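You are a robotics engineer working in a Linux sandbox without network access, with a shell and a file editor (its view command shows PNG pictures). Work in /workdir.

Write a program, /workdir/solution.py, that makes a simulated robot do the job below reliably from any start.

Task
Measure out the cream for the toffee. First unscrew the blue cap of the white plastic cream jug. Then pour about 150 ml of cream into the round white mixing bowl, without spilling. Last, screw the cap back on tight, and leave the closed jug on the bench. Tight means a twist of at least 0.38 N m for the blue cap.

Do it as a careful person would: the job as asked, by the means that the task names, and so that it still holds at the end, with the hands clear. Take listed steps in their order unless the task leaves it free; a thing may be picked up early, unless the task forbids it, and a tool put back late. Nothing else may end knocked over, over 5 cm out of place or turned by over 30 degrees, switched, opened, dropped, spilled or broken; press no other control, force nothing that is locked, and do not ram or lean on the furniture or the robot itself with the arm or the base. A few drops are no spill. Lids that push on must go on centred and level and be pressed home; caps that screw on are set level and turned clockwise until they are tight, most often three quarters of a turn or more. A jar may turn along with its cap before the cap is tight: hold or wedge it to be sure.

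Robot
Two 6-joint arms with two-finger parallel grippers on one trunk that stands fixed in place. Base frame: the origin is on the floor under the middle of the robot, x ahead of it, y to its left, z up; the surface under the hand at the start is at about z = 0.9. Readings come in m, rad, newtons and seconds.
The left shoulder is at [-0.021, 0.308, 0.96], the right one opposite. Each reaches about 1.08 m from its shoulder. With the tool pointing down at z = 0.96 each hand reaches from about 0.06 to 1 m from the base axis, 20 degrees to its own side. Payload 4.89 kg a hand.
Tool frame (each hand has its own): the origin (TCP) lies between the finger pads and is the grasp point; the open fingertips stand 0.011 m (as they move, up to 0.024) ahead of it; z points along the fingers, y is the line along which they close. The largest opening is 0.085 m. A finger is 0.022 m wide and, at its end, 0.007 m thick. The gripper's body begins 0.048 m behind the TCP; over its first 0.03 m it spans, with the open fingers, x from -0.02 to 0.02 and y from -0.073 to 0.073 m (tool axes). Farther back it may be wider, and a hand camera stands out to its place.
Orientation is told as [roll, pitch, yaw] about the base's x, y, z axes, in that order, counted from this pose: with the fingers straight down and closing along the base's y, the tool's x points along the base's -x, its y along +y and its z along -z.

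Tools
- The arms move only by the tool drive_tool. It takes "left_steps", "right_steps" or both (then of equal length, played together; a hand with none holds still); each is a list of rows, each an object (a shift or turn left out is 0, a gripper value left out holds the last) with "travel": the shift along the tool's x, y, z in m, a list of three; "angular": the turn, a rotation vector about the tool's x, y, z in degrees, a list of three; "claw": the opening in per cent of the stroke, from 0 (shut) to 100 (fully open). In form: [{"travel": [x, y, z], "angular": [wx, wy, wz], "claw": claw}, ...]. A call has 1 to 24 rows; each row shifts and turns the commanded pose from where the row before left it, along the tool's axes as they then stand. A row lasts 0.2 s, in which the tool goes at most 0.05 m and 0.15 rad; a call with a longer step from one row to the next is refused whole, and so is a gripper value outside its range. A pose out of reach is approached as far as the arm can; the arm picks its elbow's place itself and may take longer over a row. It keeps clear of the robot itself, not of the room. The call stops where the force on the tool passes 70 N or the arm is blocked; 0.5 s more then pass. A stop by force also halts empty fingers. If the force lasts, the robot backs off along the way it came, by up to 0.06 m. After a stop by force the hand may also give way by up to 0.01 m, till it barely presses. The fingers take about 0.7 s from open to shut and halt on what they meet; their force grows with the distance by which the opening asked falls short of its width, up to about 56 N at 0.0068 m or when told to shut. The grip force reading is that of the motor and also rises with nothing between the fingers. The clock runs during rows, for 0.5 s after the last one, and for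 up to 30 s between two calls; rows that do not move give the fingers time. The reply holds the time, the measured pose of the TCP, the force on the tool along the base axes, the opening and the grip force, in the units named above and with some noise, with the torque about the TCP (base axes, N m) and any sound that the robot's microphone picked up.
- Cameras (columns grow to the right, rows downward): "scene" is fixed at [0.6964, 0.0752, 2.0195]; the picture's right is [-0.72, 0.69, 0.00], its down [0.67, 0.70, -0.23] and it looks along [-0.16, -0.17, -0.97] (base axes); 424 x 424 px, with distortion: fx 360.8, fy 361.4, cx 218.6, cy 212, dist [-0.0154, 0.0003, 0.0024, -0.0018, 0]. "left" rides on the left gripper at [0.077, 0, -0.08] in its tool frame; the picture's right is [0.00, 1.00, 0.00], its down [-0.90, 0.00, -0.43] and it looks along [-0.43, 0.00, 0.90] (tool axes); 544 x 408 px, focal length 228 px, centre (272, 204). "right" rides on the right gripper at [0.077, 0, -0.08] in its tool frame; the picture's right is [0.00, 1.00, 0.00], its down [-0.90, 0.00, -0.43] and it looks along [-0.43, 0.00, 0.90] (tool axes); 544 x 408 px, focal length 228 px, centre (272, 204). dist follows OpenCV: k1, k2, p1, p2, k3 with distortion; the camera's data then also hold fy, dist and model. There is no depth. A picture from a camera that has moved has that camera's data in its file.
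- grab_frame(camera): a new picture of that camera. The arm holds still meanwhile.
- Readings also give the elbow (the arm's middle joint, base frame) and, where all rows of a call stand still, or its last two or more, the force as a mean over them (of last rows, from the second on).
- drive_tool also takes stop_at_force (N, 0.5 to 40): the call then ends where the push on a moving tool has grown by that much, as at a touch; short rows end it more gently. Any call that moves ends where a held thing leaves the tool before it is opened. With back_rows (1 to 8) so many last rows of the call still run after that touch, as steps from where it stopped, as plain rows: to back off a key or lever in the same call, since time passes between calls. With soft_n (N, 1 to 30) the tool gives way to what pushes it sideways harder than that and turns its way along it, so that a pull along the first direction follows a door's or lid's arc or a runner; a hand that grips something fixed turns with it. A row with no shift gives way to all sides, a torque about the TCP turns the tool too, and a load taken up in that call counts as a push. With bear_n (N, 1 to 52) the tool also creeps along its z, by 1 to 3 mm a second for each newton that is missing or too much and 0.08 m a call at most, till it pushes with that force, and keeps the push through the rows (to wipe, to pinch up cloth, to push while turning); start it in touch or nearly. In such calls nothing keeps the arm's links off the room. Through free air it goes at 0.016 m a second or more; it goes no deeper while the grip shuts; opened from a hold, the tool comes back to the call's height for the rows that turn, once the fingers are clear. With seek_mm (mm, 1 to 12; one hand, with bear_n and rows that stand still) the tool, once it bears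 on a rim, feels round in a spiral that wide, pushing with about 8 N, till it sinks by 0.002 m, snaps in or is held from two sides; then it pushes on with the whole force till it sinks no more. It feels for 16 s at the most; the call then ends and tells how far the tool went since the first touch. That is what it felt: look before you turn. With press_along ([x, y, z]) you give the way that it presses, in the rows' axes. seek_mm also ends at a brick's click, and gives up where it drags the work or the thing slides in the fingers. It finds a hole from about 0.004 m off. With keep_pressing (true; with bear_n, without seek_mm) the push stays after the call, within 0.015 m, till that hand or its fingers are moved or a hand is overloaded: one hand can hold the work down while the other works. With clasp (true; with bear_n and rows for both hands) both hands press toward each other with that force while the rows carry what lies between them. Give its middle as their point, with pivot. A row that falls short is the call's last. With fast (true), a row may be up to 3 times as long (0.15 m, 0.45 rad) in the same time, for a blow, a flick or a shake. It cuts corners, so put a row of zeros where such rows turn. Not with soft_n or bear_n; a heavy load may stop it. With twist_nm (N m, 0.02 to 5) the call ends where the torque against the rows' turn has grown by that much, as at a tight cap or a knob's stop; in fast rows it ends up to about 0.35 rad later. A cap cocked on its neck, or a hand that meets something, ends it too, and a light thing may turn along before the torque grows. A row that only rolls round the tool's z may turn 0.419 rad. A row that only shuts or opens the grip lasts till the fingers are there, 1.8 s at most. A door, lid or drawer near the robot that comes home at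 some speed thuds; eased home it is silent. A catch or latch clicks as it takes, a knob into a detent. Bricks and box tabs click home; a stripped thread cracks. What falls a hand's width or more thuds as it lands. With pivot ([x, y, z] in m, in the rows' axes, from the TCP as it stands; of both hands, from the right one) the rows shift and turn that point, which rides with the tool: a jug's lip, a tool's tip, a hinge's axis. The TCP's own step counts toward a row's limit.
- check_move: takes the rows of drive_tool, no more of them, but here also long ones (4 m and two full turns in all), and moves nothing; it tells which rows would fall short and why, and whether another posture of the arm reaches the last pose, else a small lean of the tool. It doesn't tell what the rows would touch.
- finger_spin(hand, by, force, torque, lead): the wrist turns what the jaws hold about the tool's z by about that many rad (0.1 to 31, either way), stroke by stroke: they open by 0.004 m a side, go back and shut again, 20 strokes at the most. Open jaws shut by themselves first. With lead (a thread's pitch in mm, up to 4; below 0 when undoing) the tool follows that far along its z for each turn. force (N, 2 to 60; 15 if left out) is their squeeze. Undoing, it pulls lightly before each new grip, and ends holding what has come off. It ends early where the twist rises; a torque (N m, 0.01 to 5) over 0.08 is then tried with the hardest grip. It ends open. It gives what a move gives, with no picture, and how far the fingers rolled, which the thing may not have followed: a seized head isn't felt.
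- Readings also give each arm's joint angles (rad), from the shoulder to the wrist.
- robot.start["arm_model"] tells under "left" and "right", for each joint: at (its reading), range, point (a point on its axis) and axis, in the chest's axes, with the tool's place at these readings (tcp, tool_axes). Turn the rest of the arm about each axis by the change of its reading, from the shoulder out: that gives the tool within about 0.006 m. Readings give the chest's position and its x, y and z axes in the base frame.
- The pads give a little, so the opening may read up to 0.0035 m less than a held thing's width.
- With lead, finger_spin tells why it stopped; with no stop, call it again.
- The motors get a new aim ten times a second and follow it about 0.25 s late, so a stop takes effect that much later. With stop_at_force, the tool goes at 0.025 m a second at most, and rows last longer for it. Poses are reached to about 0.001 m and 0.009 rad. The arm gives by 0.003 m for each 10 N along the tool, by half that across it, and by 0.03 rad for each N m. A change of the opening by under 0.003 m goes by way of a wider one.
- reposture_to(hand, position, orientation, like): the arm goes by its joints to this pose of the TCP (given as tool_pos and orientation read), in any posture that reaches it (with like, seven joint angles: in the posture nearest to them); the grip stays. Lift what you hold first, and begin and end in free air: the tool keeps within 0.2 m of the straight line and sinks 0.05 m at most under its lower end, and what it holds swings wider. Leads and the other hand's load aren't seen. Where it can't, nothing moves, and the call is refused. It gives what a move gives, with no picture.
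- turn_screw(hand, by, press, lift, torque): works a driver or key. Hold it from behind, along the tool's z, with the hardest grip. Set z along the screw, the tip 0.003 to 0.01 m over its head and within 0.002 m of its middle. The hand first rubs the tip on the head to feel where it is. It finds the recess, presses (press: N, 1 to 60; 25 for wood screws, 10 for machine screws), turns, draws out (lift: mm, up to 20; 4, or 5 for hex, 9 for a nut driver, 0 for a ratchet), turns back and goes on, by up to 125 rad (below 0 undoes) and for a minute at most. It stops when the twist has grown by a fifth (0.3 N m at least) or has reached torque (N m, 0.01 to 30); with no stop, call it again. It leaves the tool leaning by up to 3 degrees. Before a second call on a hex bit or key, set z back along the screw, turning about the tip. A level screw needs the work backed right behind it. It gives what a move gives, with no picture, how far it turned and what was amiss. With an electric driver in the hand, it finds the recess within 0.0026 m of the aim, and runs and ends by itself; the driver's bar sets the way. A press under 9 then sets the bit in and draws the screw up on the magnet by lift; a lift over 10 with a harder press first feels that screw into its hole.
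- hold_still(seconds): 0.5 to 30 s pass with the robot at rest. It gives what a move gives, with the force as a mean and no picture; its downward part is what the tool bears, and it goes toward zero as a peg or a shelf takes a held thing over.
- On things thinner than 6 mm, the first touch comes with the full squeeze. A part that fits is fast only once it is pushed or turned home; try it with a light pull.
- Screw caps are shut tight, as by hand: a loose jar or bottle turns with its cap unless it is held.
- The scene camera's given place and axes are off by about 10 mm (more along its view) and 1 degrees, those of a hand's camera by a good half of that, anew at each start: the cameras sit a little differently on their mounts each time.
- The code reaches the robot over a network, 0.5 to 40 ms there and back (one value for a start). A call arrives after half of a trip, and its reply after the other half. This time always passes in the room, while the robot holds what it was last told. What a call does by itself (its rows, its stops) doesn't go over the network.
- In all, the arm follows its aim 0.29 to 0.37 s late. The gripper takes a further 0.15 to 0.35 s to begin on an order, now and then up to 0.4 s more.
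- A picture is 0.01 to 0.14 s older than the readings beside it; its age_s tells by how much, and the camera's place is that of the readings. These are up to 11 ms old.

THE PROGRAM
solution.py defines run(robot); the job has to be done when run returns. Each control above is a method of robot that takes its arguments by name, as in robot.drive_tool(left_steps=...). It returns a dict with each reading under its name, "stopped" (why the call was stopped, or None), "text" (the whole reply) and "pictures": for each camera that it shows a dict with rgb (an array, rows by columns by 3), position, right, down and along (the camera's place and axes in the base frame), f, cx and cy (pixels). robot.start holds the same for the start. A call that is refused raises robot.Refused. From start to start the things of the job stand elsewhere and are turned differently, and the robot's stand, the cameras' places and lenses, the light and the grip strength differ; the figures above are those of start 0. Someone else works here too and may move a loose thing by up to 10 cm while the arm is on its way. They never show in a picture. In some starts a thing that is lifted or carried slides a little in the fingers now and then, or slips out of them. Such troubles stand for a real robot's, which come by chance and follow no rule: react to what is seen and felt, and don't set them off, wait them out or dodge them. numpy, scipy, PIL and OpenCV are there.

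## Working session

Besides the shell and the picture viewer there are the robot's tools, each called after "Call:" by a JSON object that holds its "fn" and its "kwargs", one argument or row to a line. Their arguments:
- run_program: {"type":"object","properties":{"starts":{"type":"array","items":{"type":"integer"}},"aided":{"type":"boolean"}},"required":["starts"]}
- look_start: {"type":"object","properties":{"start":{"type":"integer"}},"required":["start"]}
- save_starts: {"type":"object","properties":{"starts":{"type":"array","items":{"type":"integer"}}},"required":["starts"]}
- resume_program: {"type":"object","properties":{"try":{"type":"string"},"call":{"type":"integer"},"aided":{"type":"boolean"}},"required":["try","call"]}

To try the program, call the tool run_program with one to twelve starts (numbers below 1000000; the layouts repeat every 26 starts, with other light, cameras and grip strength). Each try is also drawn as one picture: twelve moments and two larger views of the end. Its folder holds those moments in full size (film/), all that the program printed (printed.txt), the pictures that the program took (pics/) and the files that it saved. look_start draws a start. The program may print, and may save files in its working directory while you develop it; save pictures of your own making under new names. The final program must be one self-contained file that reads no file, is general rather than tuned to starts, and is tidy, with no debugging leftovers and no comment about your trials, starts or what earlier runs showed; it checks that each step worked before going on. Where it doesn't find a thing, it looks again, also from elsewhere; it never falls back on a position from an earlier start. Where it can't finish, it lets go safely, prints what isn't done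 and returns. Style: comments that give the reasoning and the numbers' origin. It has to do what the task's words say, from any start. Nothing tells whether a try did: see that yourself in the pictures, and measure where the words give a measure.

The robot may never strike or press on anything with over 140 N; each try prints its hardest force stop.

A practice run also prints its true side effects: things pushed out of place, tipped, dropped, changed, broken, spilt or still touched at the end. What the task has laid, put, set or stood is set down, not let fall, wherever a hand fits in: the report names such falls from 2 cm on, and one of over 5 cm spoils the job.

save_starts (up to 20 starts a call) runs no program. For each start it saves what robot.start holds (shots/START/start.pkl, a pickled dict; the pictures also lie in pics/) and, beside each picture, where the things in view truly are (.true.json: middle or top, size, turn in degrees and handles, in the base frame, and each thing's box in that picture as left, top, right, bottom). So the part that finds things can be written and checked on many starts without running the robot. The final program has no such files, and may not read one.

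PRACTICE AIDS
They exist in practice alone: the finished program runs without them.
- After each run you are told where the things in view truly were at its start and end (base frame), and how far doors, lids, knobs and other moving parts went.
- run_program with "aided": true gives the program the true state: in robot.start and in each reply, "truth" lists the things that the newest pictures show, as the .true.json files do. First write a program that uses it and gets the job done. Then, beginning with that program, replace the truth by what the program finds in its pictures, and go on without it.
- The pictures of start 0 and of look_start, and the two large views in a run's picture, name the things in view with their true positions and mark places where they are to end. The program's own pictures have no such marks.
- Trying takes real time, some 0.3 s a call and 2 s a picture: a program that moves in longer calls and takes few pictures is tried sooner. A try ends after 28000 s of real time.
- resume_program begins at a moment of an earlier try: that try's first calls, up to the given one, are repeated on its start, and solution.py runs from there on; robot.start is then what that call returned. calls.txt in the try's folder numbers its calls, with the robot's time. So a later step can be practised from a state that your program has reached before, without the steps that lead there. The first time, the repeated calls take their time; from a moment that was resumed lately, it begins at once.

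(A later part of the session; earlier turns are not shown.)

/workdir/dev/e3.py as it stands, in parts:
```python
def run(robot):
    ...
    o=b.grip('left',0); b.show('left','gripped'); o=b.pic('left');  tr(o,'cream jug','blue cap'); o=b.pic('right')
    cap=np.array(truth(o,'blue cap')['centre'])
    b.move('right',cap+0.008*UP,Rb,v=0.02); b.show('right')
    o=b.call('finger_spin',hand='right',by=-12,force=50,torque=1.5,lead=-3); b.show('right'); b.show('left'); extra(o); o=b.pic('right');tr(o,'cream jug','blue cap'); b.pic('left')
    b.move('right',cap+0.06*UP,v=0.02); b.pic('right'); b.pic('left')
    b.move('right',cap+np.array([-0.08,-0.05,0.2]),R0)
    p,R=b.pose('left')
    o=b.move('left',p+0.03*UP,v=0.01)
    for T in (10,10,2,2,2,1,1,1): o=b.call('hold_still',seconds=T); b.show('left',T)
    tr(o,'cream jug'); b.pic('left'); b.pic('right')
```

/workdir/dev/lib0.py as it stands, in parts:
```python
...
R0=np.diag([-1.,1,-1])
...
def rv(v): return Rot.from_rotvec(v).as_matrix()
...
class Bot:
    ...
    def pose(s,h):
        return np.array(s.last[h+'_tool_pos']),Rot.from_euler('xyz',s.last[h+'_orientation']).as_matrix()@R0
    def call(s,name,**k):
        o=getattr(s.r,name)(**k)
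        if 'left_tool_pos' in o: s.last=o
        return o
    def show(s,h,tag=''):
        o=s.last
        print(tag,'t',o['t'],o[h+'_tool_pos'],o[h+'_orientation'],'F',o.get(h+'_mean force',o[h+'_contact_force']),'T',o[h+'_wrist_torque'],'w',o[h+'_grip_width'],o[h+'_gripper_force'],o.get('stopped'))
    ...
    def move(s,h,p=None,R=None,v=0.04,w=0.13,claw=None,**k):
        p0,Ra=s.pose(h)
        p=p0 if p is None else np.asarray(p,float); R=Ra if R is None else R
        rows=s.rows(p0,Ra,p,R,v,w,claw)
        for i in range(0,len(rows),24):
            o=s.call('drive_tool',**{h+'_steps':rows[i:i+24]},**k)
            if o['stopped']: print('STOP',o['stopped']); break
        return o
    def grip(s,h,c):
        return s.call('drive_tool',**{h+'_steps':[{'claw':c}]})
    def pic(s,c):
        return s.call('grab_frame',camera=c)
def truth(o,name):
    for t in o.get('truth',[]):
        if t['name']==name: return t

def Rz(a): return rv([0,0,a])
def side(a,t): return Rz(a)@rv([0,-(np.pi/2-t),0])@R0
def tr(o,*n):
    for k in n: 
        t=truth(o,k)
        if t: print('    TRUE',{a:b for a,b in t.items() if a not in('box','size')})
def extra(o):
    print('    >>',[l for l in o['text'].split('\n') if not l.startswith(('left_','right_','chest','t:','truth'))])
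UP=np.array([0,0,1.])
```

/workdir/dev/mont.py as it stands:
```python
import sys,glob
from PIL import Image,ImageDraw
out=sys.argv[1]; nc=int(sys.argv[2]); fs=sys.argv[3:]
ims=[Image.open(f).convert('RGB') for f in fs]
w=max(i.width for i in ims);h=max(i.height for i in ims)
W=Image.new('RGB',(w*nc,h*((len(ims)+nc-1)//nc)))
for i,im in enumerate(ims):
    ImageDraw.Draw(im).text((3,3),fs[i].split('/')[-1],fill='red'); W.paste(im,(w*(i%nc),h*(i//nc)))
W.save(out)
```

View /workdir/dev/m.png

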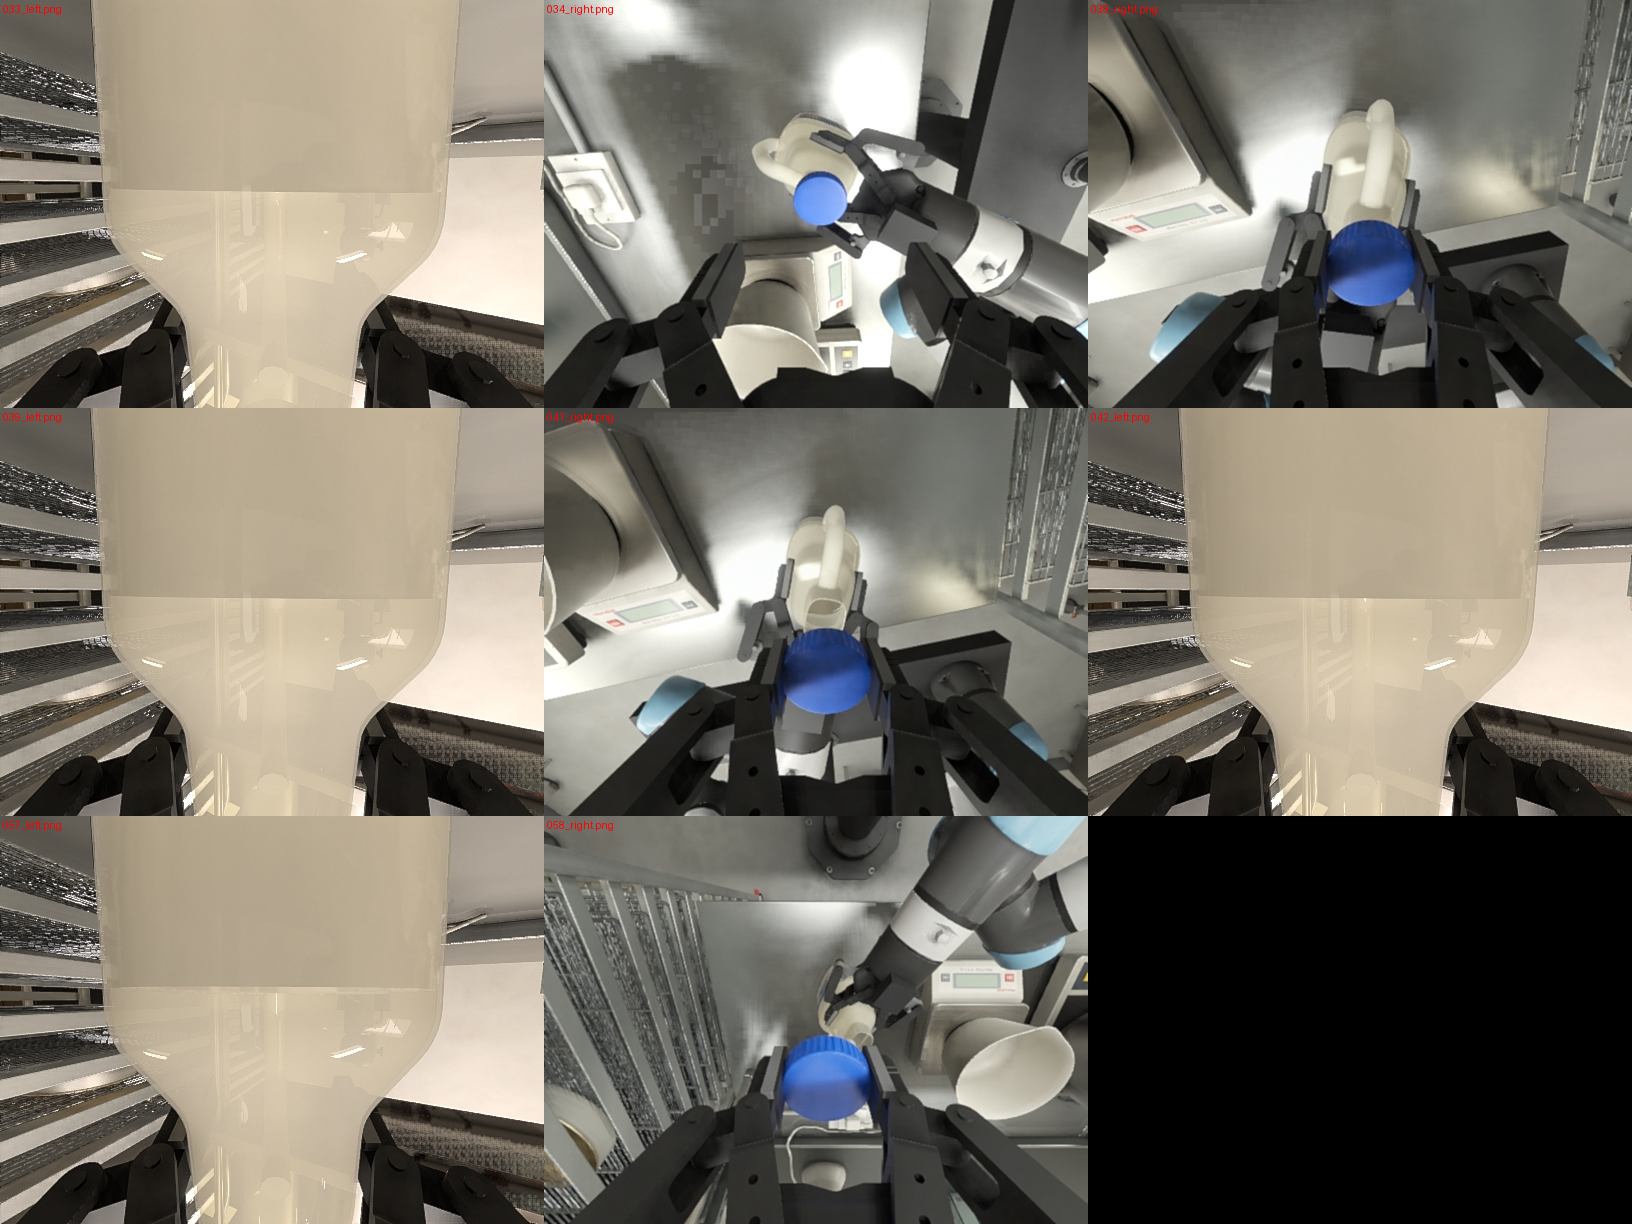

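```bash
cd /workdir; cat > /tmp/v.py <<'E'
import numpy as np
zs=[0,.005,.12,.135,.15,.16,.19,.2,.215,.225,.248]; hx=[.05,.055,.055,.05,.0415,.038,.0355,.032,.023,.019,.0185]
d=0.001
X,Y,Z=np.meshgrid(np.arange(-.056,.056,d)+d/2,np.arange(-.045,.045,d)+d/2,np.arange(0.002,.248,d)+d/2)
H=np.interp(Z,zs,hx)
ins=(abs(X)/(H-0.001))**3.5+(abs(Y)/(0.8*H-0.001))**3.5<1
print(ins.sum()*d**3*1e6,[(z,(ins&(Z<z)).sum()*1e-3) for z in (0.11,.115,.12)])
y,z=Y[ins],Z[ins]
for t in [60,70,75,80,82,84,86,88,90,92,94]:
    a=np.radians(t); print(t,(((z-.248)*np.cos(a)-(y-.0138)*np.sin(a))<0).sum()*1e-3)
E
python3 /tmp/v.py
cat > dev/e4.py <<'E'
def run(robot):
    b=Bot(robot); o=b.call('hold_still',seconds=0.5)
    bowl=np.array([0.642,0.172,1.107])
    p,R=b.pose('left'); a=np.radians(-25)
    J=Rz(a); lip=np.array([0.525,-0.127,0.926])+J@[0,0.014,0.248]
    Rt=J.T@R; pt=J.T@(p-lip)
    def go(l,a,t,**k):
        J=Rz(np.radians(a))@rv([-np.radians(t),0,0]); return b.move('left',l+J@pt,J@Rt,**k)
    go(bowl+[-0.06,-0.2,0.09],-15,35,v=0.02,w=0.06); b.show('left',35)
    o=go(bowl+[-0.02,-0.1,0.09],-10,62,v=0.02,w=0.06); b.show('left',62); tr(o,'cream jug')
    L=bowl+[-0.005,-0.03,0.08]
    o=go(L,-10,75,v=0.02,w=0.03); b.show('left',75); tr(o,'cream jug'); b.pic('scene'); b.pic('left'); b.pic('right')
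    o=b.call('hold_still',seconds=10); b.show('left'); F0=o['left_mean force'][2]
    ax=-Rz(np.radians(-10))[:,0]
    def tip(d,n=1):
        p,R=b.pose('left')
        return b.call('drive_tool',left_steps=[{'angular':(R.T@ax*d/n).tolist()}]*n,pivot=(-Rt.T@pt).tolist())
    t=75
    while t<100:
        t+=1; o=tip(1); o=b.call('hold_still',seconds=3)
        p,R=b.pose('left'); J=R@Rt.T
        m=o['left_mean force'][2]-F0
        print(t,o['t'],'tilt %.2f'%np.degrees(np.arccos(J[2,2])),truth(o,'cream jug')['tilt'],'lip',(p-J@pt).round(3),'m %.2f'%m,o['left_wrist_torque'],o['left_grip_width'])
        if m>0.3: b.pic('scene'); b.pic('right')
        if m>1.2: break
    b.pic('left')
    tip(-10,3); o=b.call('hold_still',seconds=10); b.show('left'); tr(o,'cream jug','white mixing bowl'); b.pic('scene')
    go(bowl+[-0.02,-0.1,0.09],-10,62,v=0.02,w=0.06)
    go(bowl+[-0.06,-0.2,0.09],-15,35,v=0.02,w=0.06)
    o=go(lip,-25,0,v=0.02,w=0.06); b.show('left'); tr(o,'cream jug')
    p,R=b.pose('left')
    o=b.move('left',p-0.04*UP,v=0.003,stop_at_force=12); b.show('left'); tr(o,'cream jug')
    o=b.call('hold_still',seconds=1); b.show('left'); b.pic('left')
E
cat dev/lib0.py dev/kin.py dev/e4.py > solution.py
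```

```text
1446.556 [(0.11, np.float64(911.368)), (0.115, np.float64(953.628)), (0.12, np.float64(995.888))]
60 1410.78
70 1327.5240000000001
75 1200.358
80 963.072
82 856.226
84 749.184
86 643.07
88 537.5600000000001
90 428.208
92 328.68
94 227.76
```

Call:
{"fn": "resume_program", "kwargs": {
  "try": "006_start23",
  "call": 45,
  "aided": true
}}

```text
start 23: the program ran to its end; ended at 265 s after 68 calls; force stops 0; side effects: cream jug/cap is still touched; picture: runs/007_start23/film.png
truly, at the start (base frame, m): cream jug middle [0.566, -0.24, 1.024], turned 163.0 degrees; white mixing bowl middle [0.642, 0.172, 1.042], turned 180.0 degrees; blue cap middle [0.576, -0.243, 1.144], turned 163.0 degrees; pin magnet middle [0.762, 0.102, 1.316], turned 0.0 degrees; bench scale tare key middle [0.5, 0.101, 0.939], slid to -0.0 (shut 0.0, open 0.002); bench scale power key middle [0.5, 0.241, 0.939], slid to -0.0 (shut 0.0, open 0.002); round cake tin middle [0.435, -0.612, 1.183], turned -140.0 degrees
truly, at the end (base frame, m): cream jug middle [0.492, -0.035, 1.028], turned -23.0 degrees; white mixing bowl middle [0.642, 0.172, 1.042], turned 180.0 degrees; blue cap middle [0.443, -0.177, 1.337], turned -103.0 degrees; bench scale tare key middle [0.5, 0.101, 0.939], slid to -0.0 (shut 0.0, open 0.002); bench scale middle [0.603, 0.172, 0.939], turned -90.0 degrees; pin magnet middle [0.762, 0.102, 1.316], turned 0.0 degrees; perforated utensil pot middle [0.841, -0.12, 1.399], turned -163.0 degrees; bench scale power key middle [0.5, 0.241, 0.939], slid to -0.0 (shut 0.0, open 0.002)
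truly, parts that move: bench scale tare key slides from 0 (shut) to 2 (open) mm: -0 at the start, -0 to -0 on the way, -0 at the end; bench scale power key slides from 0 (shut) to 2 (open) mm: -0 at the start, -0 to -0 on the way, -0 at the end; hob power key slides from 0 (shut) to 2 (open) mm: -0 at the start, -0 to -0 on the way, -0 at the end; hob plus key slides from 0 (shut) to 2 (open) mm: -0 at the start, -0 to -0 on the way, -0 at the end; hob minus key slides from 0 (shut) to 2 (open) mm: -0 at the start, -0 to -0 on the way, -0 at the end
77.9 tilt 84.70 0 lip [0.635 0.139 1.187] m -0.01 [0.03, -0.01, 0.0] 0.0
86 182.2 tilt 85.81 0 lip [0.635 0.139 1.188] m 0.07 [0.0, -0.01, 0.01] 0.0
87 186.5 tilt 86.75 0 lip [0.636 0.139 1.186] m 0.03 [-0.01, 0.0, -0.01] 0.0
88 190.8 tilt 87.28 0 lip [0.636 0.14  1.188] m 0.09 [0.02, -0.03, -0.02] 0.0
89 195.1 tilt 88.35 0 lip [0.636 0.139 1.188] m -0.11 [0.02, 0.0, -0.03] 0.0
90 199.4 tilt 89.39 0 lip [0.636 0.139 1.187] m -0.01 [0.03, -0.01, 0.02] 0.0
91 203.7 tilt 90.30 0 lip [0.636 0.139 1.188] m 0.03 [-0.01, 0.04, 0.0] 0.0
92 208.0 tilt 91.45 0 lip [0.637 0.139 1.187] m 0.15 [0.01, -0.01, 0.0] 0.0
93 212.3 tilt 92.56 0 lip [0.636 0.139 1.187] m -0.08 [-0.01, 0.01, 0.0] 0.0
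94 216.6 tilt 93.69 0 lip [0.636 0.138 1.188] m 0.00 [0.04, 0.04, 0.0] 0.0
95 220.9 tilt 94.35 0 lip [0.637 0.138 1.188] m -0.04 [0.02, -0.01, 0.0] 0.0
96 225.2 tilt 95.49 0 lip [0.636 0.139 1.189] m 0.06 [-0.02, 0.02, 0.0] 0.0
97 229.5 tilt 96.30 0 lip [0.636 0.139 1.189] m 0.11 [0.07, 0.0, 0.04] 0.0
98 233.8 tilt 97.47 0 lip [0.636 0.14  1.187] m -0.01 [0.01, 0.02, -0.01] 0.0
99 238.1 tilt 98.38 0 lip [0.635 0.14  1.188] m 0.03 [-0.01, -0.02, -0.05] 0.0
100 242.4 tilt 99.52 0 lip [0.637 0.14  1.188] m -0.05 [-0.01, 0.0, -0.04] 0.0
 t 254.1 [0.6252, 0.0693, 1.1997] [-1.565, -0.009, 1.047] F [0.03, 0.01, 0.02] T [0.04, 0.0, 0.0] w 0.0 37.3 None
    TRUE {'name': 'cream jug', 'centre': [0.509, -0.01, 1.024], 'yaw': -17.0, 'tilt': 0, 'foot_top_z': [0.9, 1.148]}
    TRUE {'name': 'white mixing bowl', 'centre': [0.642, 0.172, 1.042], 'yaw': 180.0, 'tilt': 0, 'foot_top_z': [0.978, 1.107]}
 t 261.7 [0.5261, -0.1307, 1.124] [0.049, -1.215, -0.464] F [1.4, -4.9, 42.3] T [2.48, 2.27, 0.23] w 0.0 37.8 None
    TRUE {'name': 'cream jug', 'centre': [0.487, -0.043, 1.026], 'yaw': -21.0, 'tilt': 16, 'foot_top_z': [0.89, 1.162]}
STOP stopped in row 7 (left hand): the force on the tool changed by as much as was asked; the commanded pose now lies on the row's line, as far along as the tool got
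 t 263.6 [0.5256, -0.1294, 1.1259] [0.072, -1.201, -0.485] F [0.1, -0.9, 13.8] T [0.82, 0.71, -0.06] w 0.0 37.3 stopped in row 7 (left hand): the force on the tool changed by as much as was asked; the commanded pose now lies on the row's line, as far along as the tool got
    TRUE {'name': 'cream jug', 'centre': [0.492, -0.036, 1.028], 'yaw': -23.0, 'tilt': 13, 'foot_top_z': [0.894, 1.163]}
 t 265.1 [0.5254, -0.1302, 1.1256] [0.071, -1.206, -0.487] F [0.88, -0.88, 13.47] T [0.87, 0.75, -0.05] w 0.0 37.6 None
```

```bash
cd /workdir; head -9 runs/007_start23/printed.txt | cut -c1-220; python3 dev/mont.py dev/m.png 3 $(ls runs/007_start23/pics/*.png | tail -6)
```

```text
35 t 119.6 [0.5694, -0.0775, 1.1471] [-1.11, -0.885, 0.742] F [-0.2, 1.1, -11.2] T [0.62, -0.18, -0.01] w 0.0575 48.0 None
62 t 122.0 [0.6119, 0.0041, 1.175] [-1.394, -0.459, 1.011] F [0.3, -0.4, -10.5] T [0.91, -0.17, 0.03] w 0.0575 46.0 None
    TRUE {'name': 'cream jug', 'centre': [0.612, -0.045, 1.146], 'yaw': -10.0, 'tilt': 57, 'foot_top_z': [1.04, 1.252]}
STOP stopped in row 8 (left hand): the held thing left the tool; the commanded pose is now the measured one
75 t 124.3 [0.6249, 0.0678, 1.1817] [-1.478, -0.257, 1.035] F [0.4, 0.1, 0.2] T [0.0, 0.01, -0.03] w 0.0 37.9 stopped in row 8 (left hand): the held thing left the tool; the commanded pose is now the measured one
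    TRUE {'name': 'cream jug', 'centre': [0.509, -0.01, 1.024], 'yaw': -17.0, 'tilt': 0, 'foot_top_z': [0.9, 1.148]}
 t 134.9 [0.6255, 0.0686, 1.1818] [-1.478, -0.257, 1.035] F [0.02, -0.01, -0.06] T [0.03, 0.0, -0.03] w 0.0 37.6 None
76 139.2 tilt 75.67 0 lip [0.635 0.139 1.187] m 0.13 [-0.02, -0.02, -0.01] 0.0
77 143.5 tilt 76.24 0 lip [0.635 0.139 1.187] m 0.05 [0.01, -0.01, -0.04] 0.0
```

```bash
cd /workdir; cat > dev/e5.py <<'E'
def run(robot):
    b=Bot(robot); o=b.call('hold_still',seconds=0.5)
    p,R=b.pose('left'); a=np.radians(-25)
    J=Rz(a); lip=np.array([0.525,-0.127,0.926])+J@[0,0.014,0.248]
    Rt=J.T@R; pt=J.T@(p-lip); p0=p
    for t in list(range(10,60,10))+list(range(55,82,3)):
        J=Rz(a)@rv([-np.radians(t),0,0]); o=b.move('left',p0,J@Rt,w=0.04)
        for k in range(2):
            p,R=b.pose('left'); J=R@Rt.T; T=truth(o,'cream jug')
            print(t,o['t'],'tilt %.1f'%np.degrees(np.arccos(J[2,2])),T['tilt'],T['yaw'],'c',(J.T@(T['centre']-p)).round(3),o['left_wrist_torque'],o['left_grip_width'],o['left_gripper_force'])
            if o['left_grip_width']<0.03: return
            if k==0: o=b.call('hold_still',seconds=2)
        if t>55: b.pic('left')
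E
cat dev/lib0.py dev/kin.py dev/e5.py > solution.py
```

```text
(no output)
```

Call:
{"fn": "resume_program", "kwargs": {
  "try": "006_start23",
  "call": 45,
  "aided": true
}}

```text
start 23: the program ran to its end; ended at 169 s after 37 calls; force stops 0; side effects: cream jug tipped; cream jug is still touched; cream jug/cap is still touched; picture: runs/008_start23/film.png
truly, at the start (base frame, m): cream jug middle [0.566, -0.24, 1.024], turned 163.0 degrees; white mixing bowl middle [0.642, 0.172, 1.042], turned 180.0 degrees; blue cap middle [0.576, -0.243, 1.144], turned 163.0 degrees; pin magnet middle [0.762, 0.102, 1.316], turned 0.0 degrees; bench scale tare key middle [0.5, 0.101, 0.939], slid to -0.0 (shut 0.0, open 0.002); bench scale power key middle [0.5, 0.241, 0.939], slid to -0.0 (shut 0.0, open 0.002); round cake tin middle [0.435, -0.612, 1.183], turned -140.0 degrees
truly, at the end (base frame, m): cream jug middle [0.511, -0.18, 1.089], turned -24.0 degrees; white mixing bowl middle [0.642, 0.172, 1.042], turned 180.0 degrees; blue cap middle [0.443, -0.177, 1.337], turned -103.0 degrees; bench scale tare key middle [0.5, 0.101, 0.939], slid to -0.0 (shut 0.0, open 0.002); bench scale middle [0.603, 0.172, 0.939], turned -90.0 degrees; pin magnet middle [0.762, 0.102, 1.316], turned 0.0 degrees; bench scale power key middle [0.5, 0.241, 0.939], slid to -0.0 (shut 0.0, open 0.002); perforated utensil pot middle [0.841, -0.12, 1.399], turned -163.0 degrees
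truly, parts that move: bench scale tare key slides from 0 (shut) to 2 (open) mm: -0 at the start, -0 to -0 on the way, -0 at the end; bench scale power key slides from 0 (shut) to 2 (open) mm: -0 at the start, -0 to -0 on the way, -0 at the end
10 118.4 tilt 9.8 11 -24.0 c [ 0.009 -0.    -0.054] [0.19, -0.09, -0.01] 0.058 48.7
10 120.9 tilt 9.8 11 -24.0 c [ 0.009 -0.    -0.054] [0.19, -0.07, 0.0] 0.058 48.6
20 122.5 tilt 20.1 21 -24.0 c [ 0.01   0.    -0.054] [0.37, -0.19, -0.01] 0.058 49.0
20 125.0 tilt 20.1 21 -24.0 c [ 0.009 -0.    -0.054] [0.33, -0.15, -0.03] 0.058 48.8
30 126.6 tilt 30.0 31 -24.0 c [ 0.009  0.    -0.054] [0.48, -0.23, -0.02] 0.0576 48.2
30 129.1 tilt 30.0 31 -24.0 c [ 0.009  0.    -0.054] [0.5, -0.23, 0.01] 0.0576 48.0
40 130.7 tilt 40.3 39 -24.0 c [ 0.009  0.001 -0.055] [0.64, -0.31, -0.02] 0.0576 47.4
40 133.2 tilt 40.2 39 -24.0 c [ 0.009  0.001 -0.055] [0.66, -0.34, 0.0] 0.0576 47.5
50 134.8 tilt 50.2 47 -25.0 c [ 0.009  0.002 -0.056] [0.78, -0.37, -0.04] 0.0576 46.7
50 137.3 tilt 50.2 47 -25.0 c [ 0.009  0.002 -0.055] [0.76, -0.36, 0.04] 0.0576 46.6
55 138.5 tilt 55.1 51 -24.0 c [ 0.009  0.003 -0.056] [0.77, -0.39, 0.02] 0.0576 46.9
55 141.0 tilt 55.1 51 -25.0 c [ 0.009  0.003 -0.056] [0.8, -0.37, -0.02] 0.0576 46.5
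58 142.0 tilt 57.8 53 -25.0 c [ 0.009  0.003 -0.056] [0.82, -0.37, -0.01] 0.0576 46.2
58 144.5 tilt 57.8 53 -25.0 c [ 0.009  0.004 -0.057] [0.81, -0.4, 0.03] 0.0576 46.7
61 145.5 tilt 60.9 56 -25.0 c [ 0.009  0.004 -0.057] [0.84, -0.39, -0.02] 0.0576 45.8
61 148.0 tilt 60.9 56 -25.0 c [ 0.009  0.004 -0.057] [0.86, -0.42, 0.02] 0.0576 46.4
64 149.0 tilt 64.0 59 -25.0 c [ 0.008  0.004 -0.057] [0.86, -0.38, 0.0] 0.0573 46.1
64 151.5 tilt 64.0 59 -25.0 c [ 0.008  0.004 -0.057] [0.88, -0.42, 0.0] 0.0573 46.3
67 152.7 tilt 67.1 62 -25.0 c [ 0.008  0.003 -0.057] [0.83, -0.39, 0.02] 0.0578 45.9
67 155.2 tilt 67.1 62 -25.0 c [ 0.009  0.004 -0.056] [0.92, -0.41, -0.02] 0.0572 46.2
70 156.2 tilt 70.0 65 -24.0 c [ 0.009  0.004 -0.057] [0.94, -0.47, -0.01] 0.0572 45.9
70 158.7 tilt 70.0 65 -24.0 c [ 0.009  0.004 -0.057] [0.91, -0.42, 0.04] 0.0572 46.2
73 159.7 tilt 72.9 68 -25.0 c [ 0.009  0.003 -0.057] [0.93, -0.44, 0.01] 0.0572 46.5
73 162.2 tilt 73.0 68 -25.0 c [ 0.008  0.003 -0.057] [0.9, -0.46, -0.01] 0.0572 46.9
76 163.2 tilt 75.9 71 -24.0 c [ 0.009  0.004 -0.056] [0.95, -0.47, 0.0] 0.0572 45.9
76 165.7 tilt 75.9 71 -24.0 c [ 0.009  0.004 -0.056] [0.94, -0.46, -0.02] 0.0572 46.7
79 166.7 tilt 79.0 74 -24.0 c [ 0.009  0.003 -0.057] [0.94, -0.41, -0.01] 0.0572 46.2
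79 169.2 tilt 79.0 74 -24.0 c [ 0.009  0.004 -0.057] [0.91, -0.45, -0.01] 0.0572 46.4
```

```bash
cd /workdir; python3 - <<'E'
s=open('dev/e4.py').read()
s=s.replace("""    o=go(L,-10,75,v=0.02,w=0.03);""","""    for k in (0.33,0.66):
        o=go((bowl+[-0.02,-0.1,0.09])*(1-k)+k*L,-10,62+13*k,v=0.02,w=0.03); b.show('left',k); tr(o,'cream jug'); extra(o)
        if o['left_grip_width']<0.03: b.pic('scene'); return
    o=go(L,-10,75,v=0.02,w=0.03); extra(o);""")
s=s.replace("if m>1.2: break","if m>1.2: break\n        if o['left_grip_width']<0.03: return")
open('dev/e4.py','w').write(s)
E
cat dev/lib0.py dev/kin.py dev/e4.py > solution.py
```

```text
(no output)
```

Call:
{"fn": "resume_program", "kwargs": {
  "try": "006_start23",
  "call": 45,
  "aided": true
}}

```text
start 23: the program ran to its end; ended at 125 s after 6 calls; force stops 0; side effects: cream jug/cap is still touched; picture: runs/009_start23/film.png
truly, at the start (base frame, m): cream jug middle [0.566, -0.24, 1.024], turned 163.0 degrees; white mixing bowl middle [0.642, 0.172, 1.042], turned 180.0 degrees; blue cap middle [0.576, -0.243, 1.144], turned 163.0 degrees; pin magnet middle [0.762, 0.102, 1.316], turned 0.0 degrees; bench scale tare key middle [0.5, 0.101, 0.939], slid to -0.0 (shut 0.0, open 0.002); bench scale power key middle [0.5, 0.241, 0.939], slid to -0.0 (shut 0.0, open 0.002); round cake tin middle [0.435, -0.612, 1.183], turned -140.0 degrees
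truly, at the end (base frame, m): cream jug middle [0.478, -0.001, 1.024], turned -49.0 degrees; white mixing bowl middle [0.642, 0.172, 1.042], turned 180.0 degrees; blue cap middle [0.443, -0.177, 1.337], turned -104.0 degrees; pin magnet middle [0.762, 0.102, 1.316], turned 0.0 degrees; bench scale middle [0.603, 0.172, 0.939], turned -90.0 degrees; bench scale tare key middle [0.5, 0.101, 0.939], slid to -0.0 (shut 0.0, open 0.002); bench scale power key middle [0.5, 0.241, 0.939], slid to -0.0 (shut 0.0, open 0.002); nozzle tub middle [0.885, -0.012, 1.383], turned -180.0 degrees; perforated utensil pot middle [0.841, -0.12, 1.399], turned -163.0 degrees; cutter tub middle [0.922, 0.095, 1.384], turned 180.0 degrees; butter piece middle [0.68, 0.445, 1.063], turned -162.0 degrees; hob power key middle [0.487, 0.387, 0.964], slid to -0.0 (shut 0.0, open 0.002); butter piece middle [0.619, 0.451, 1.059], turned -168.0 degrees; mixer plug middle [0.95, -0.07, 0.932], turned -180.0 degrees; muscovado sugar brick middle [0.668, 0.453, 0.996], turned 180.0 degrees
truly, parts that move: bench scale tare key slides from 0 (shut) to 2 (open) mm: -0 at the start, -0 to -0 on the way, -0 at the end; bench scale power key slides from 0 (shut) to 2 (open) mm: -0 at the start, -0 to -0 on the way, -0 at the end; hob power key slides from 0 (shut) to 2 (open) mm: -0 at the start, -0 to -0 on the way, -0 at the end
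35 t 119.6 [0.5693, -0.0771, 1.1477] [-1.112, -0.883, 0.742] F [-0.3, 1.1, -11.1] T [0.62, -0.16, -0.03] w 0.0575 48.0 None
62 t 122.0 [0.6122, 0.0041, 1.1745] [-1.393, -0.457, 1.014] F [0.3, -0.2, -10.2] T [0.89, -0.16, 0.02] w 0.0575 46.0 None
    TRUE {'name': 'cream jug', 'centre': [0.612, -0.045, 1.145], 'yaw': -10.0, 'tilt': 57, 'foot_top_z': [1.039, 1.251]}
0.33 t 123.4 [0.6165, 0.0266, 1.1787] [-1.422, -0.389, 1.016] F [-0.1, -0.5, -10.0] T [0.93, -0.14, -0.07] w 0.0571 46.3 None
    TRUE {'name': 'cream jug', 'centre': [0.616, -0.025, 1.153], 'yaw': -10.0, 'tilt': 61, 'foot_top_z': [1.053, 1.253]}
    >> ["left joints allow a turn about the tool's z of: [4.189, -1.745]"]
STOP stopped in row 3 (left hand): the held thing left the tool; the commanded pose is now the measured one
0.66 t 125.2 [0.6215, 0.049, 1.1793] [-1.457, -0.319, 1.033] F [-0.8, 0.5, -0.8] T [0.0, 0.0, -0.01] w 0.0003 40.0 stopped in row 3 (left hand): the held thing left the tool; the commanded pose is now the measured one
    TRUE {'name': 'cream jug', 'centre': [0.478, -0.001, 1.024], 'yaw': -49.0, 'tilt': 0, 'foot_top_z': [0.9, 1.148]}
    >> ["left joints allow a turn about the tool's z of: [4.189, -1.745]", 'stopped in row 3 (left hand): the held thing left the tool; the commanded pose is now the measured one']
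```

```bash
cd /workdir; python3 - <<'E'
s=open('dev/e3.py').read()
s=s[:s.index("    for T in (10,10")]
t=open('dev/e4.py').read()
t=t[t.index("    bowl=np.array"):].replace("np.array([0.525,-0.127,0.926])","p-0.178*UP")
open('dev/e6.py','w').write(s+t)
E
cat dev/lib0.py dev/kin.py dev/e6.py > solution.py
```

```text
(no output)
```

Call:
{"fn": "run_program", "kwargs": {
  "starts": [7],
  "aided": true
}}

```text
start 7: the program ran to its end; ended at 192 s after 90 calls; force stops 0; side effects: cream jug is still touched; cream jug/cap is still touched; picture: runs/010_start7/film.png
truly, at the start (base frame, m): cream jug middle [0.489, -0.136, 1.024], turned 156.0 degrees; white mixing bowl middle [0.642, 0.172, 1.042], turned 180.0 degrees; blue cap middle [0.499, -0.14, 1.144], turned 156.0 degrees; pin magnet middle [0.762, 0.102, 1.316], turned 0.0 degrees; bench scale tare key middle [0.5, 0.101, 0.939], slid to -0.0 (shut 0.0, open 0.002); bench scale power key middle [0.5, 0.241, 0.939], slid to -0.0 (shut 0.0, open 0.002)
truly, at the end (base frame, m): cream jug middle [0.532, -0.131, 1.026], turned -27.0 degrees; white mixing bowl middle [0.642, 0.172, 1.042], turned 180.0 degrees; blue cap middle [0.442, -0.18, 1.334], turned -116.0 degrees; bench scale tare key middle [0.5, 0.101, 0.939], slid to -0.0 (shut 0.0, open 0.002); bench scale middle [0.603, 0.172, 0.939], turned -90.0 degrees; bench scale power key middle [0.5, 0.241, 0.939], slid to -0.0 (shut 0.0, open 0.002); perforated utensil pot middle [0.84, -0.12, 1.399], turned -163.0 degrees; pin magnet middle [0.762, 0.102, 1.316], turned 0.0 degrees; piping nozzle middle [0.853, 0.004, 1.36], turned 180.0 degrees; piping nozzle middle [0.865, -0.029, 1.36], turned 180.0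 degrees
truly, parts that move: bench scale tare key slides from 0 (shut) to 2 (open) mm: -0 at the start, -0 to -0 on the way, -0 at the end; bench scale power key slides from 0 (shut) to 2 (open) mm: -0 at the start, -0 to -0 on the way, -0 at the end; hob power key slides from 0 (shut) to 2 (open) mm: -0 at the start, -0 to -0 on the way, -0 at the end; hob plus key slides from 0 (shut) to 2 (open) mm: -0 at the start, -0 to -0 on the way, -0 at the end; hob minus key slides from 0 (shut) to 2 (open) mm: -0 at the start, -0 to -0 on the way, -0 at the end
1.042] F [0.07, -0.03, -10.29] T [1.0, -0.2, -0.03] w 0.0577 50.5 None
76 110.3 tilt 76.37 71 lip [0.638 0.142 1.186] m 0.01 [0.99, -0.22, -0.02] 0.0577
77 114.7 tilt 77.18 72 lip [0.637 0.142 1.187] m -0.03 [1.0, -0.21, -0.04] 0.0577
78 119.0 tilt 78.20 73 lip [0.637 0.142 1.186] m 0.03 [1.01, -0.18, 0.0] 0.0577
79 123.4 tilt 79.30 74 lip [0.637 0.142 1.185] m -0.03 [0.97, -0.2, -0.01] 0.0577
80 127.8 tilt 80.24 75 lip [0.637 0.142 1.186] m -0.13 [0.98, -0.19, -0.03] 0.0577
81 132.2 tilt 81.31 76 lip [0.637 0.142 1.186] m 0.06 [1.01, -0.18, -0.02] 0.0577
82 137.4 tilt 82.16 77 lip [0.636 0.141 1.186] m -0.05 [0.98, -0.18, -0.01] 0.0577
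83 141.8 tilt 83.28 78 lip [0.636 0.141 1.187] m -0.01 [1.01, -0.17, 0.02] 0.0577
84 146.1 tilt 84.09 79 lip [0.636 0.142 1.187] m -0.04 [0.93, -0.16, 0.0] 0.0577
85 150.5 tilt 85.25 80 lip [0.636 0.142 1.187] m -0.19 [0.95, -0.18, -0.02] 0.0577
86 155.8 tilt 86.37 81 lip [0.636 0.141 1.187] m 0.28 [0.9, -0.18, 0.03] 0.0577
87 160.1 tilt 87.09 82 lip [0.637 0.143 1.187] m 0.58 [0.88, -0.15, 0.03] 0.0577
88 164.6 tilt 88.25 83 lip [0.637 0.142 1.187] m 0.92 [0.8, -0.18, 0.03] 0.0577
89 169.0 tilt 89.25 84 lip [0.637 0.142 1.187] m 1.43 [0.81, -0.18, 0.03] 0.0577
 t 180.9 [0.6243, 0.072, 1.188] [-1.51, -0.173, 1.045] F [-0.02, 0.04, -8.66] T [0.87, -0.18, -0.01] w 0.0577 49.3 None
    TRUE {'name': 'cream jug', 'centre': [0.624, 0.017, 1.174], 'yaw': -11.0, 'tilt': 75, 'foot_top_z': [1.097, 1.252]}
    TRUE {'name': 'white mixing bowl', 'centre': [0.642, 0.172, 1.042], 'yaw': 180.0, 'tilt': 0, 'foot_top_z': [0.978, 1.107]}
 t 187.8 [0.5216, -0.1282, 1.1057] [-0.031, -1.231, -0.407] F [0.1, 0.3, -8.8] T [-0.03, 0.02, 0.0] w 0.0577 49.9 None
    TRUE {'name': 'cream jug', 'centre': [0.531, -0.13, 1.05], 'yaw': -27.0, 'tilt': 4, 'foot_top_z': [0.922, 1.177]}
STOP stopped in row 12 (left hand): the force on the tool changed by as much as was asked; the commanded pose now lies on the row's line, as far along as the tool got
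 t 190.8 [0.522, -0.1273, 1.0818] [-0.121, -1.237, -0.323] F [-0.1, 1.1, -7.4] T [-0.04, 0.01, 0.02] w 0.0577 49.7 stopped in row 12 (left hand): the force on the tool changed by as much as was asked; the commanded pose now lies on the row's line, as far along as the tool got
    TRUE {'name': 'cream jug', 'centre': [0.532, -0.131, 1.026], 'yaw': -27.0, 'tilt': 3, 'foot_top_z': [0.9, 1.152]}
 t 192.3 [0.522, -0.1273, 1.0825] [-0.122, -1.239, -0.321] F [-0.07, -0.17, -8.59] T [0.0, 0.0, 0.03] w 0.0577 49.8 None
```

```bash
cd /workdir; sed -n 20,36p runs/010_start7/printed.txt | cut -c1-180; python3 dev/mont.py dev/m.png 3 $(ls runs/010_start7/pics/*.png | tail -7 | head -6); tail -22 runs/010_start7/calls.txt | tr '\n' ';'
```

```text
 t 28.3 [0.5215, -0.1283, 1.1508] [-0.002, 0.007, 1.558] F [-0.23, -0.26, -8.86] T [0.02, 0.03, -0.01] w 0.0433 56.2 None
    TRUE {'name': 'cream jug', 'centre': [0.531, -0.134, 1.024], 'yaw': -26.0, 'tilt': 0, 'foot_top_z': [0.9, 1.148]}
    TRUE {'name': 'blue cap', 'centre': [0.521, -0.13, 1.144], 'yaw': -26.0, 'tilt': 0, 'foot_top_z': [1.137, 1.151]}
 t 37.0 [0.5207, -0.13, 1.0753] [0.017, -1.223, -0.454] F [0.2, 0.1, -0.4] T [-0.01, -0.01, 0.01] w 0.0855 0.0 None
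gripped t 39.1 [0.521, -0.1294, 1.0774] [-0.002, -1.223, -0.437] F [-0.09, 1.55, 2.29] T [-0.11, 0.02, -0.01] w 0.0586 54.3 None
    TRUE {'name': 'cream jug', 'centre': [0.531, -0.134, 1.024], 'yaw': -26.0, 'tilt': 0, 'foot_top_z': [0.9, 1.149]}
    TRUE {'name': 'blue cap', 'centre': [0.521, -0.13, 1.144], 'yaw': -26.0, 'tilt': 0, 'foot_top_z': [1.137, 1.151]}
 t 40.6 [0.5196, -0.13, 1.1526] [0.003, 0.0, 1.567] F [0.6, 0.0, -0.3] T [-0.02, -0.04, 0.02] w 0.0851 0.1 None
 t 77.3 [0.5212, -0.1291, 1.1631] [0.007, 0.0, 2.96] F [-0.7, -0.6, 0.4] T [0.0, -0.03, 0.0] w 0.0431 56.4 it has come off its thread and is still held
 t 77.3 [0.5205, -0.1294, 1.0777] [0.004, -1.227, -0.44] F [-0.8, -0.2, -0.3] T [0.02, 0.04, 0.01] w 0.0578 52.8 it has come off its thread and is still held
    >> ['fingers rolled: -7.679', 'strokes: 3', 'stopped: it has come off its thread and is still held']
    TRUE {'name': 'cream jug', 'centre': [0.53, -0.134, 1.024], 'yaw': -25.0, 'tilt': 0, 'foot_top_z': [0.9, 1.148]}
    TRUE {'name': 'blue cap', 'centre': [0.521, -0.129, 1.153], 'yaw': 54.0, 'tilt': 0, 'foot_top_z': [1.145, 1.16]}
35 t 88.4 [0.5691, -0.0783, 1.1476] [-1.117, -0.885, 0.75] F [0.6, 0.0, -10.4] T [0.6, -0.12, -0.01] w 0.0577 51.1 None
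62 t 91.4 [0.6107, 0.0049, 1.176] [-1.395, -0.458, 1.009] F [0.2, -0.3, -10.0] T [0.94, -0.2, -0.02] w 0.0577 50.4 None
    TRUE {'name': 'cream jug', 'centre': [0.612, -0.044, 1.147], 'yaw': -11.0, 'tilt': 57, 'foot_top_z': [1.041, 1.253]}
0.33 t 92.7 [0.6139, 0.0263, 1.1786] [-1.421, -0.393, 1.023] F [0.1, -0.8, -9.9] T [0.97, -0.19, 0.03] w 0.0577 49.9 None
69 156.6 s drive_tool;70 160.1 s hold_still;71 160.2 s grab_frame;72 160.2 s grab_frame;73 161.0 s drive_tool;74 164.6 s hold_still;75 164.6 s grab_frame;76 164.6 s grab_frame;77 165.5 s drive_tool;78 169.0 s hold_still;79 169.0 s grab_frame;80 169.0 s grab_frame;81 169.1 s grab_frame;82 170.3 s drive_tool;83 180.9 s hold_still;84 180.9 s grab_frame;85 182.7 s drive_tool;86 185.0 s drive_tool;87 187.8 s drive_tool;88 190.8 s drive_tool;89 192.3 s hold_still;90 192.3 s grab_frame;
```

View /workdir/dev/m.png

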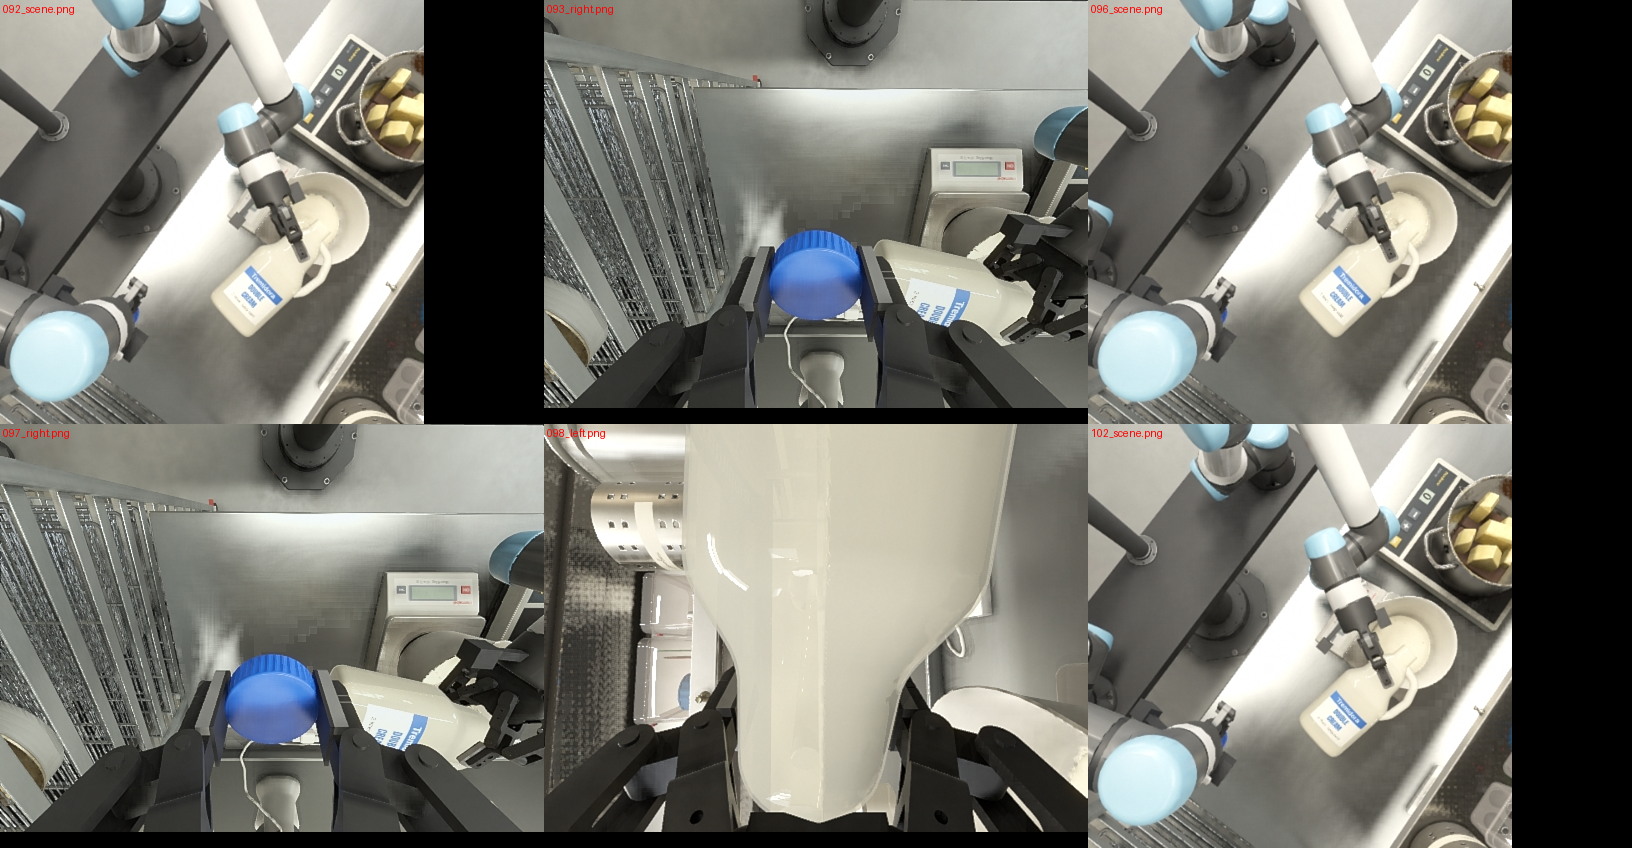

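```bash
cd /workdir; cat > dev/e7.py <<'E'
def run(robot):
    b=Bot(robot); o=b.call('hold_still',seconds=0.5)
    a=np.radians(-25); RL=side(a,np.radians(20))
    o=b.grip('left',90); tr(o,'cream jug'); b.show('left')
    p,R=b.pose('left'); p[2]=1.078
    b.move('left',p,RL); o=b.grip('left',0); b.show('left'); o=b.pic('left'); o=b.pic('scene'); tr(o,'cream jug','blue cap')
    T=truth(o,'cream jug'); y=np.radians(T['yaw']); neck=np.array(T['centre'])-0.0108*np.array([np.cos(y),np.sin(y),0]); neck[2]=1.148
    p,R=b.pose('right'); inh=R.T@(truth(o,'blue cap')['centre']-p); print('in hand',inh)
    for yaw in (-25,65,-115):
        R=Rz(np.radians(yaw))@R0
        b.move('right',neck+0.05*UP-0.03*R[:,0],R); b.pic('right')
    for k in range(2): b.move('right',neck+0.02*UP-R@inh,R)
    b.pic('right')
    o=b.move('right',neck-0.005*UP-R@inh,R,v=0.002,stop_at_force=3); b.show('right'); tr(o,'blue cap')
    o=b.call('drive_tool',right_steps=[{}]*3,bear_n=6); b.show('right'); tr(o,'blue cap'); extra(o)
    for k in range(8):
        o=b.call('drive_tool',right_steps=[{'angular':[0,0,-15]}]*2,bear_n=4); b.show('right'); tr(o,'blue cap')
    o=b.call('finger_spin',hand='right',by=14,force=30,torque=0.5,lead=3); b.show('right'); b.show('left'); extra(o); o=b.pic('right');tr(o,'cream jug','blue cap')
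    b.grip('right',0)
    for k in range(5):
        o=b.call('drive_tool',right_steps=[{'angular':[0,0,1]}]); b.show('right'); tr(o,'blue cap')
E
cat dev/lib0.py dev/kin.py dev/e7.py > solution.py
```

```text
(no output)
```

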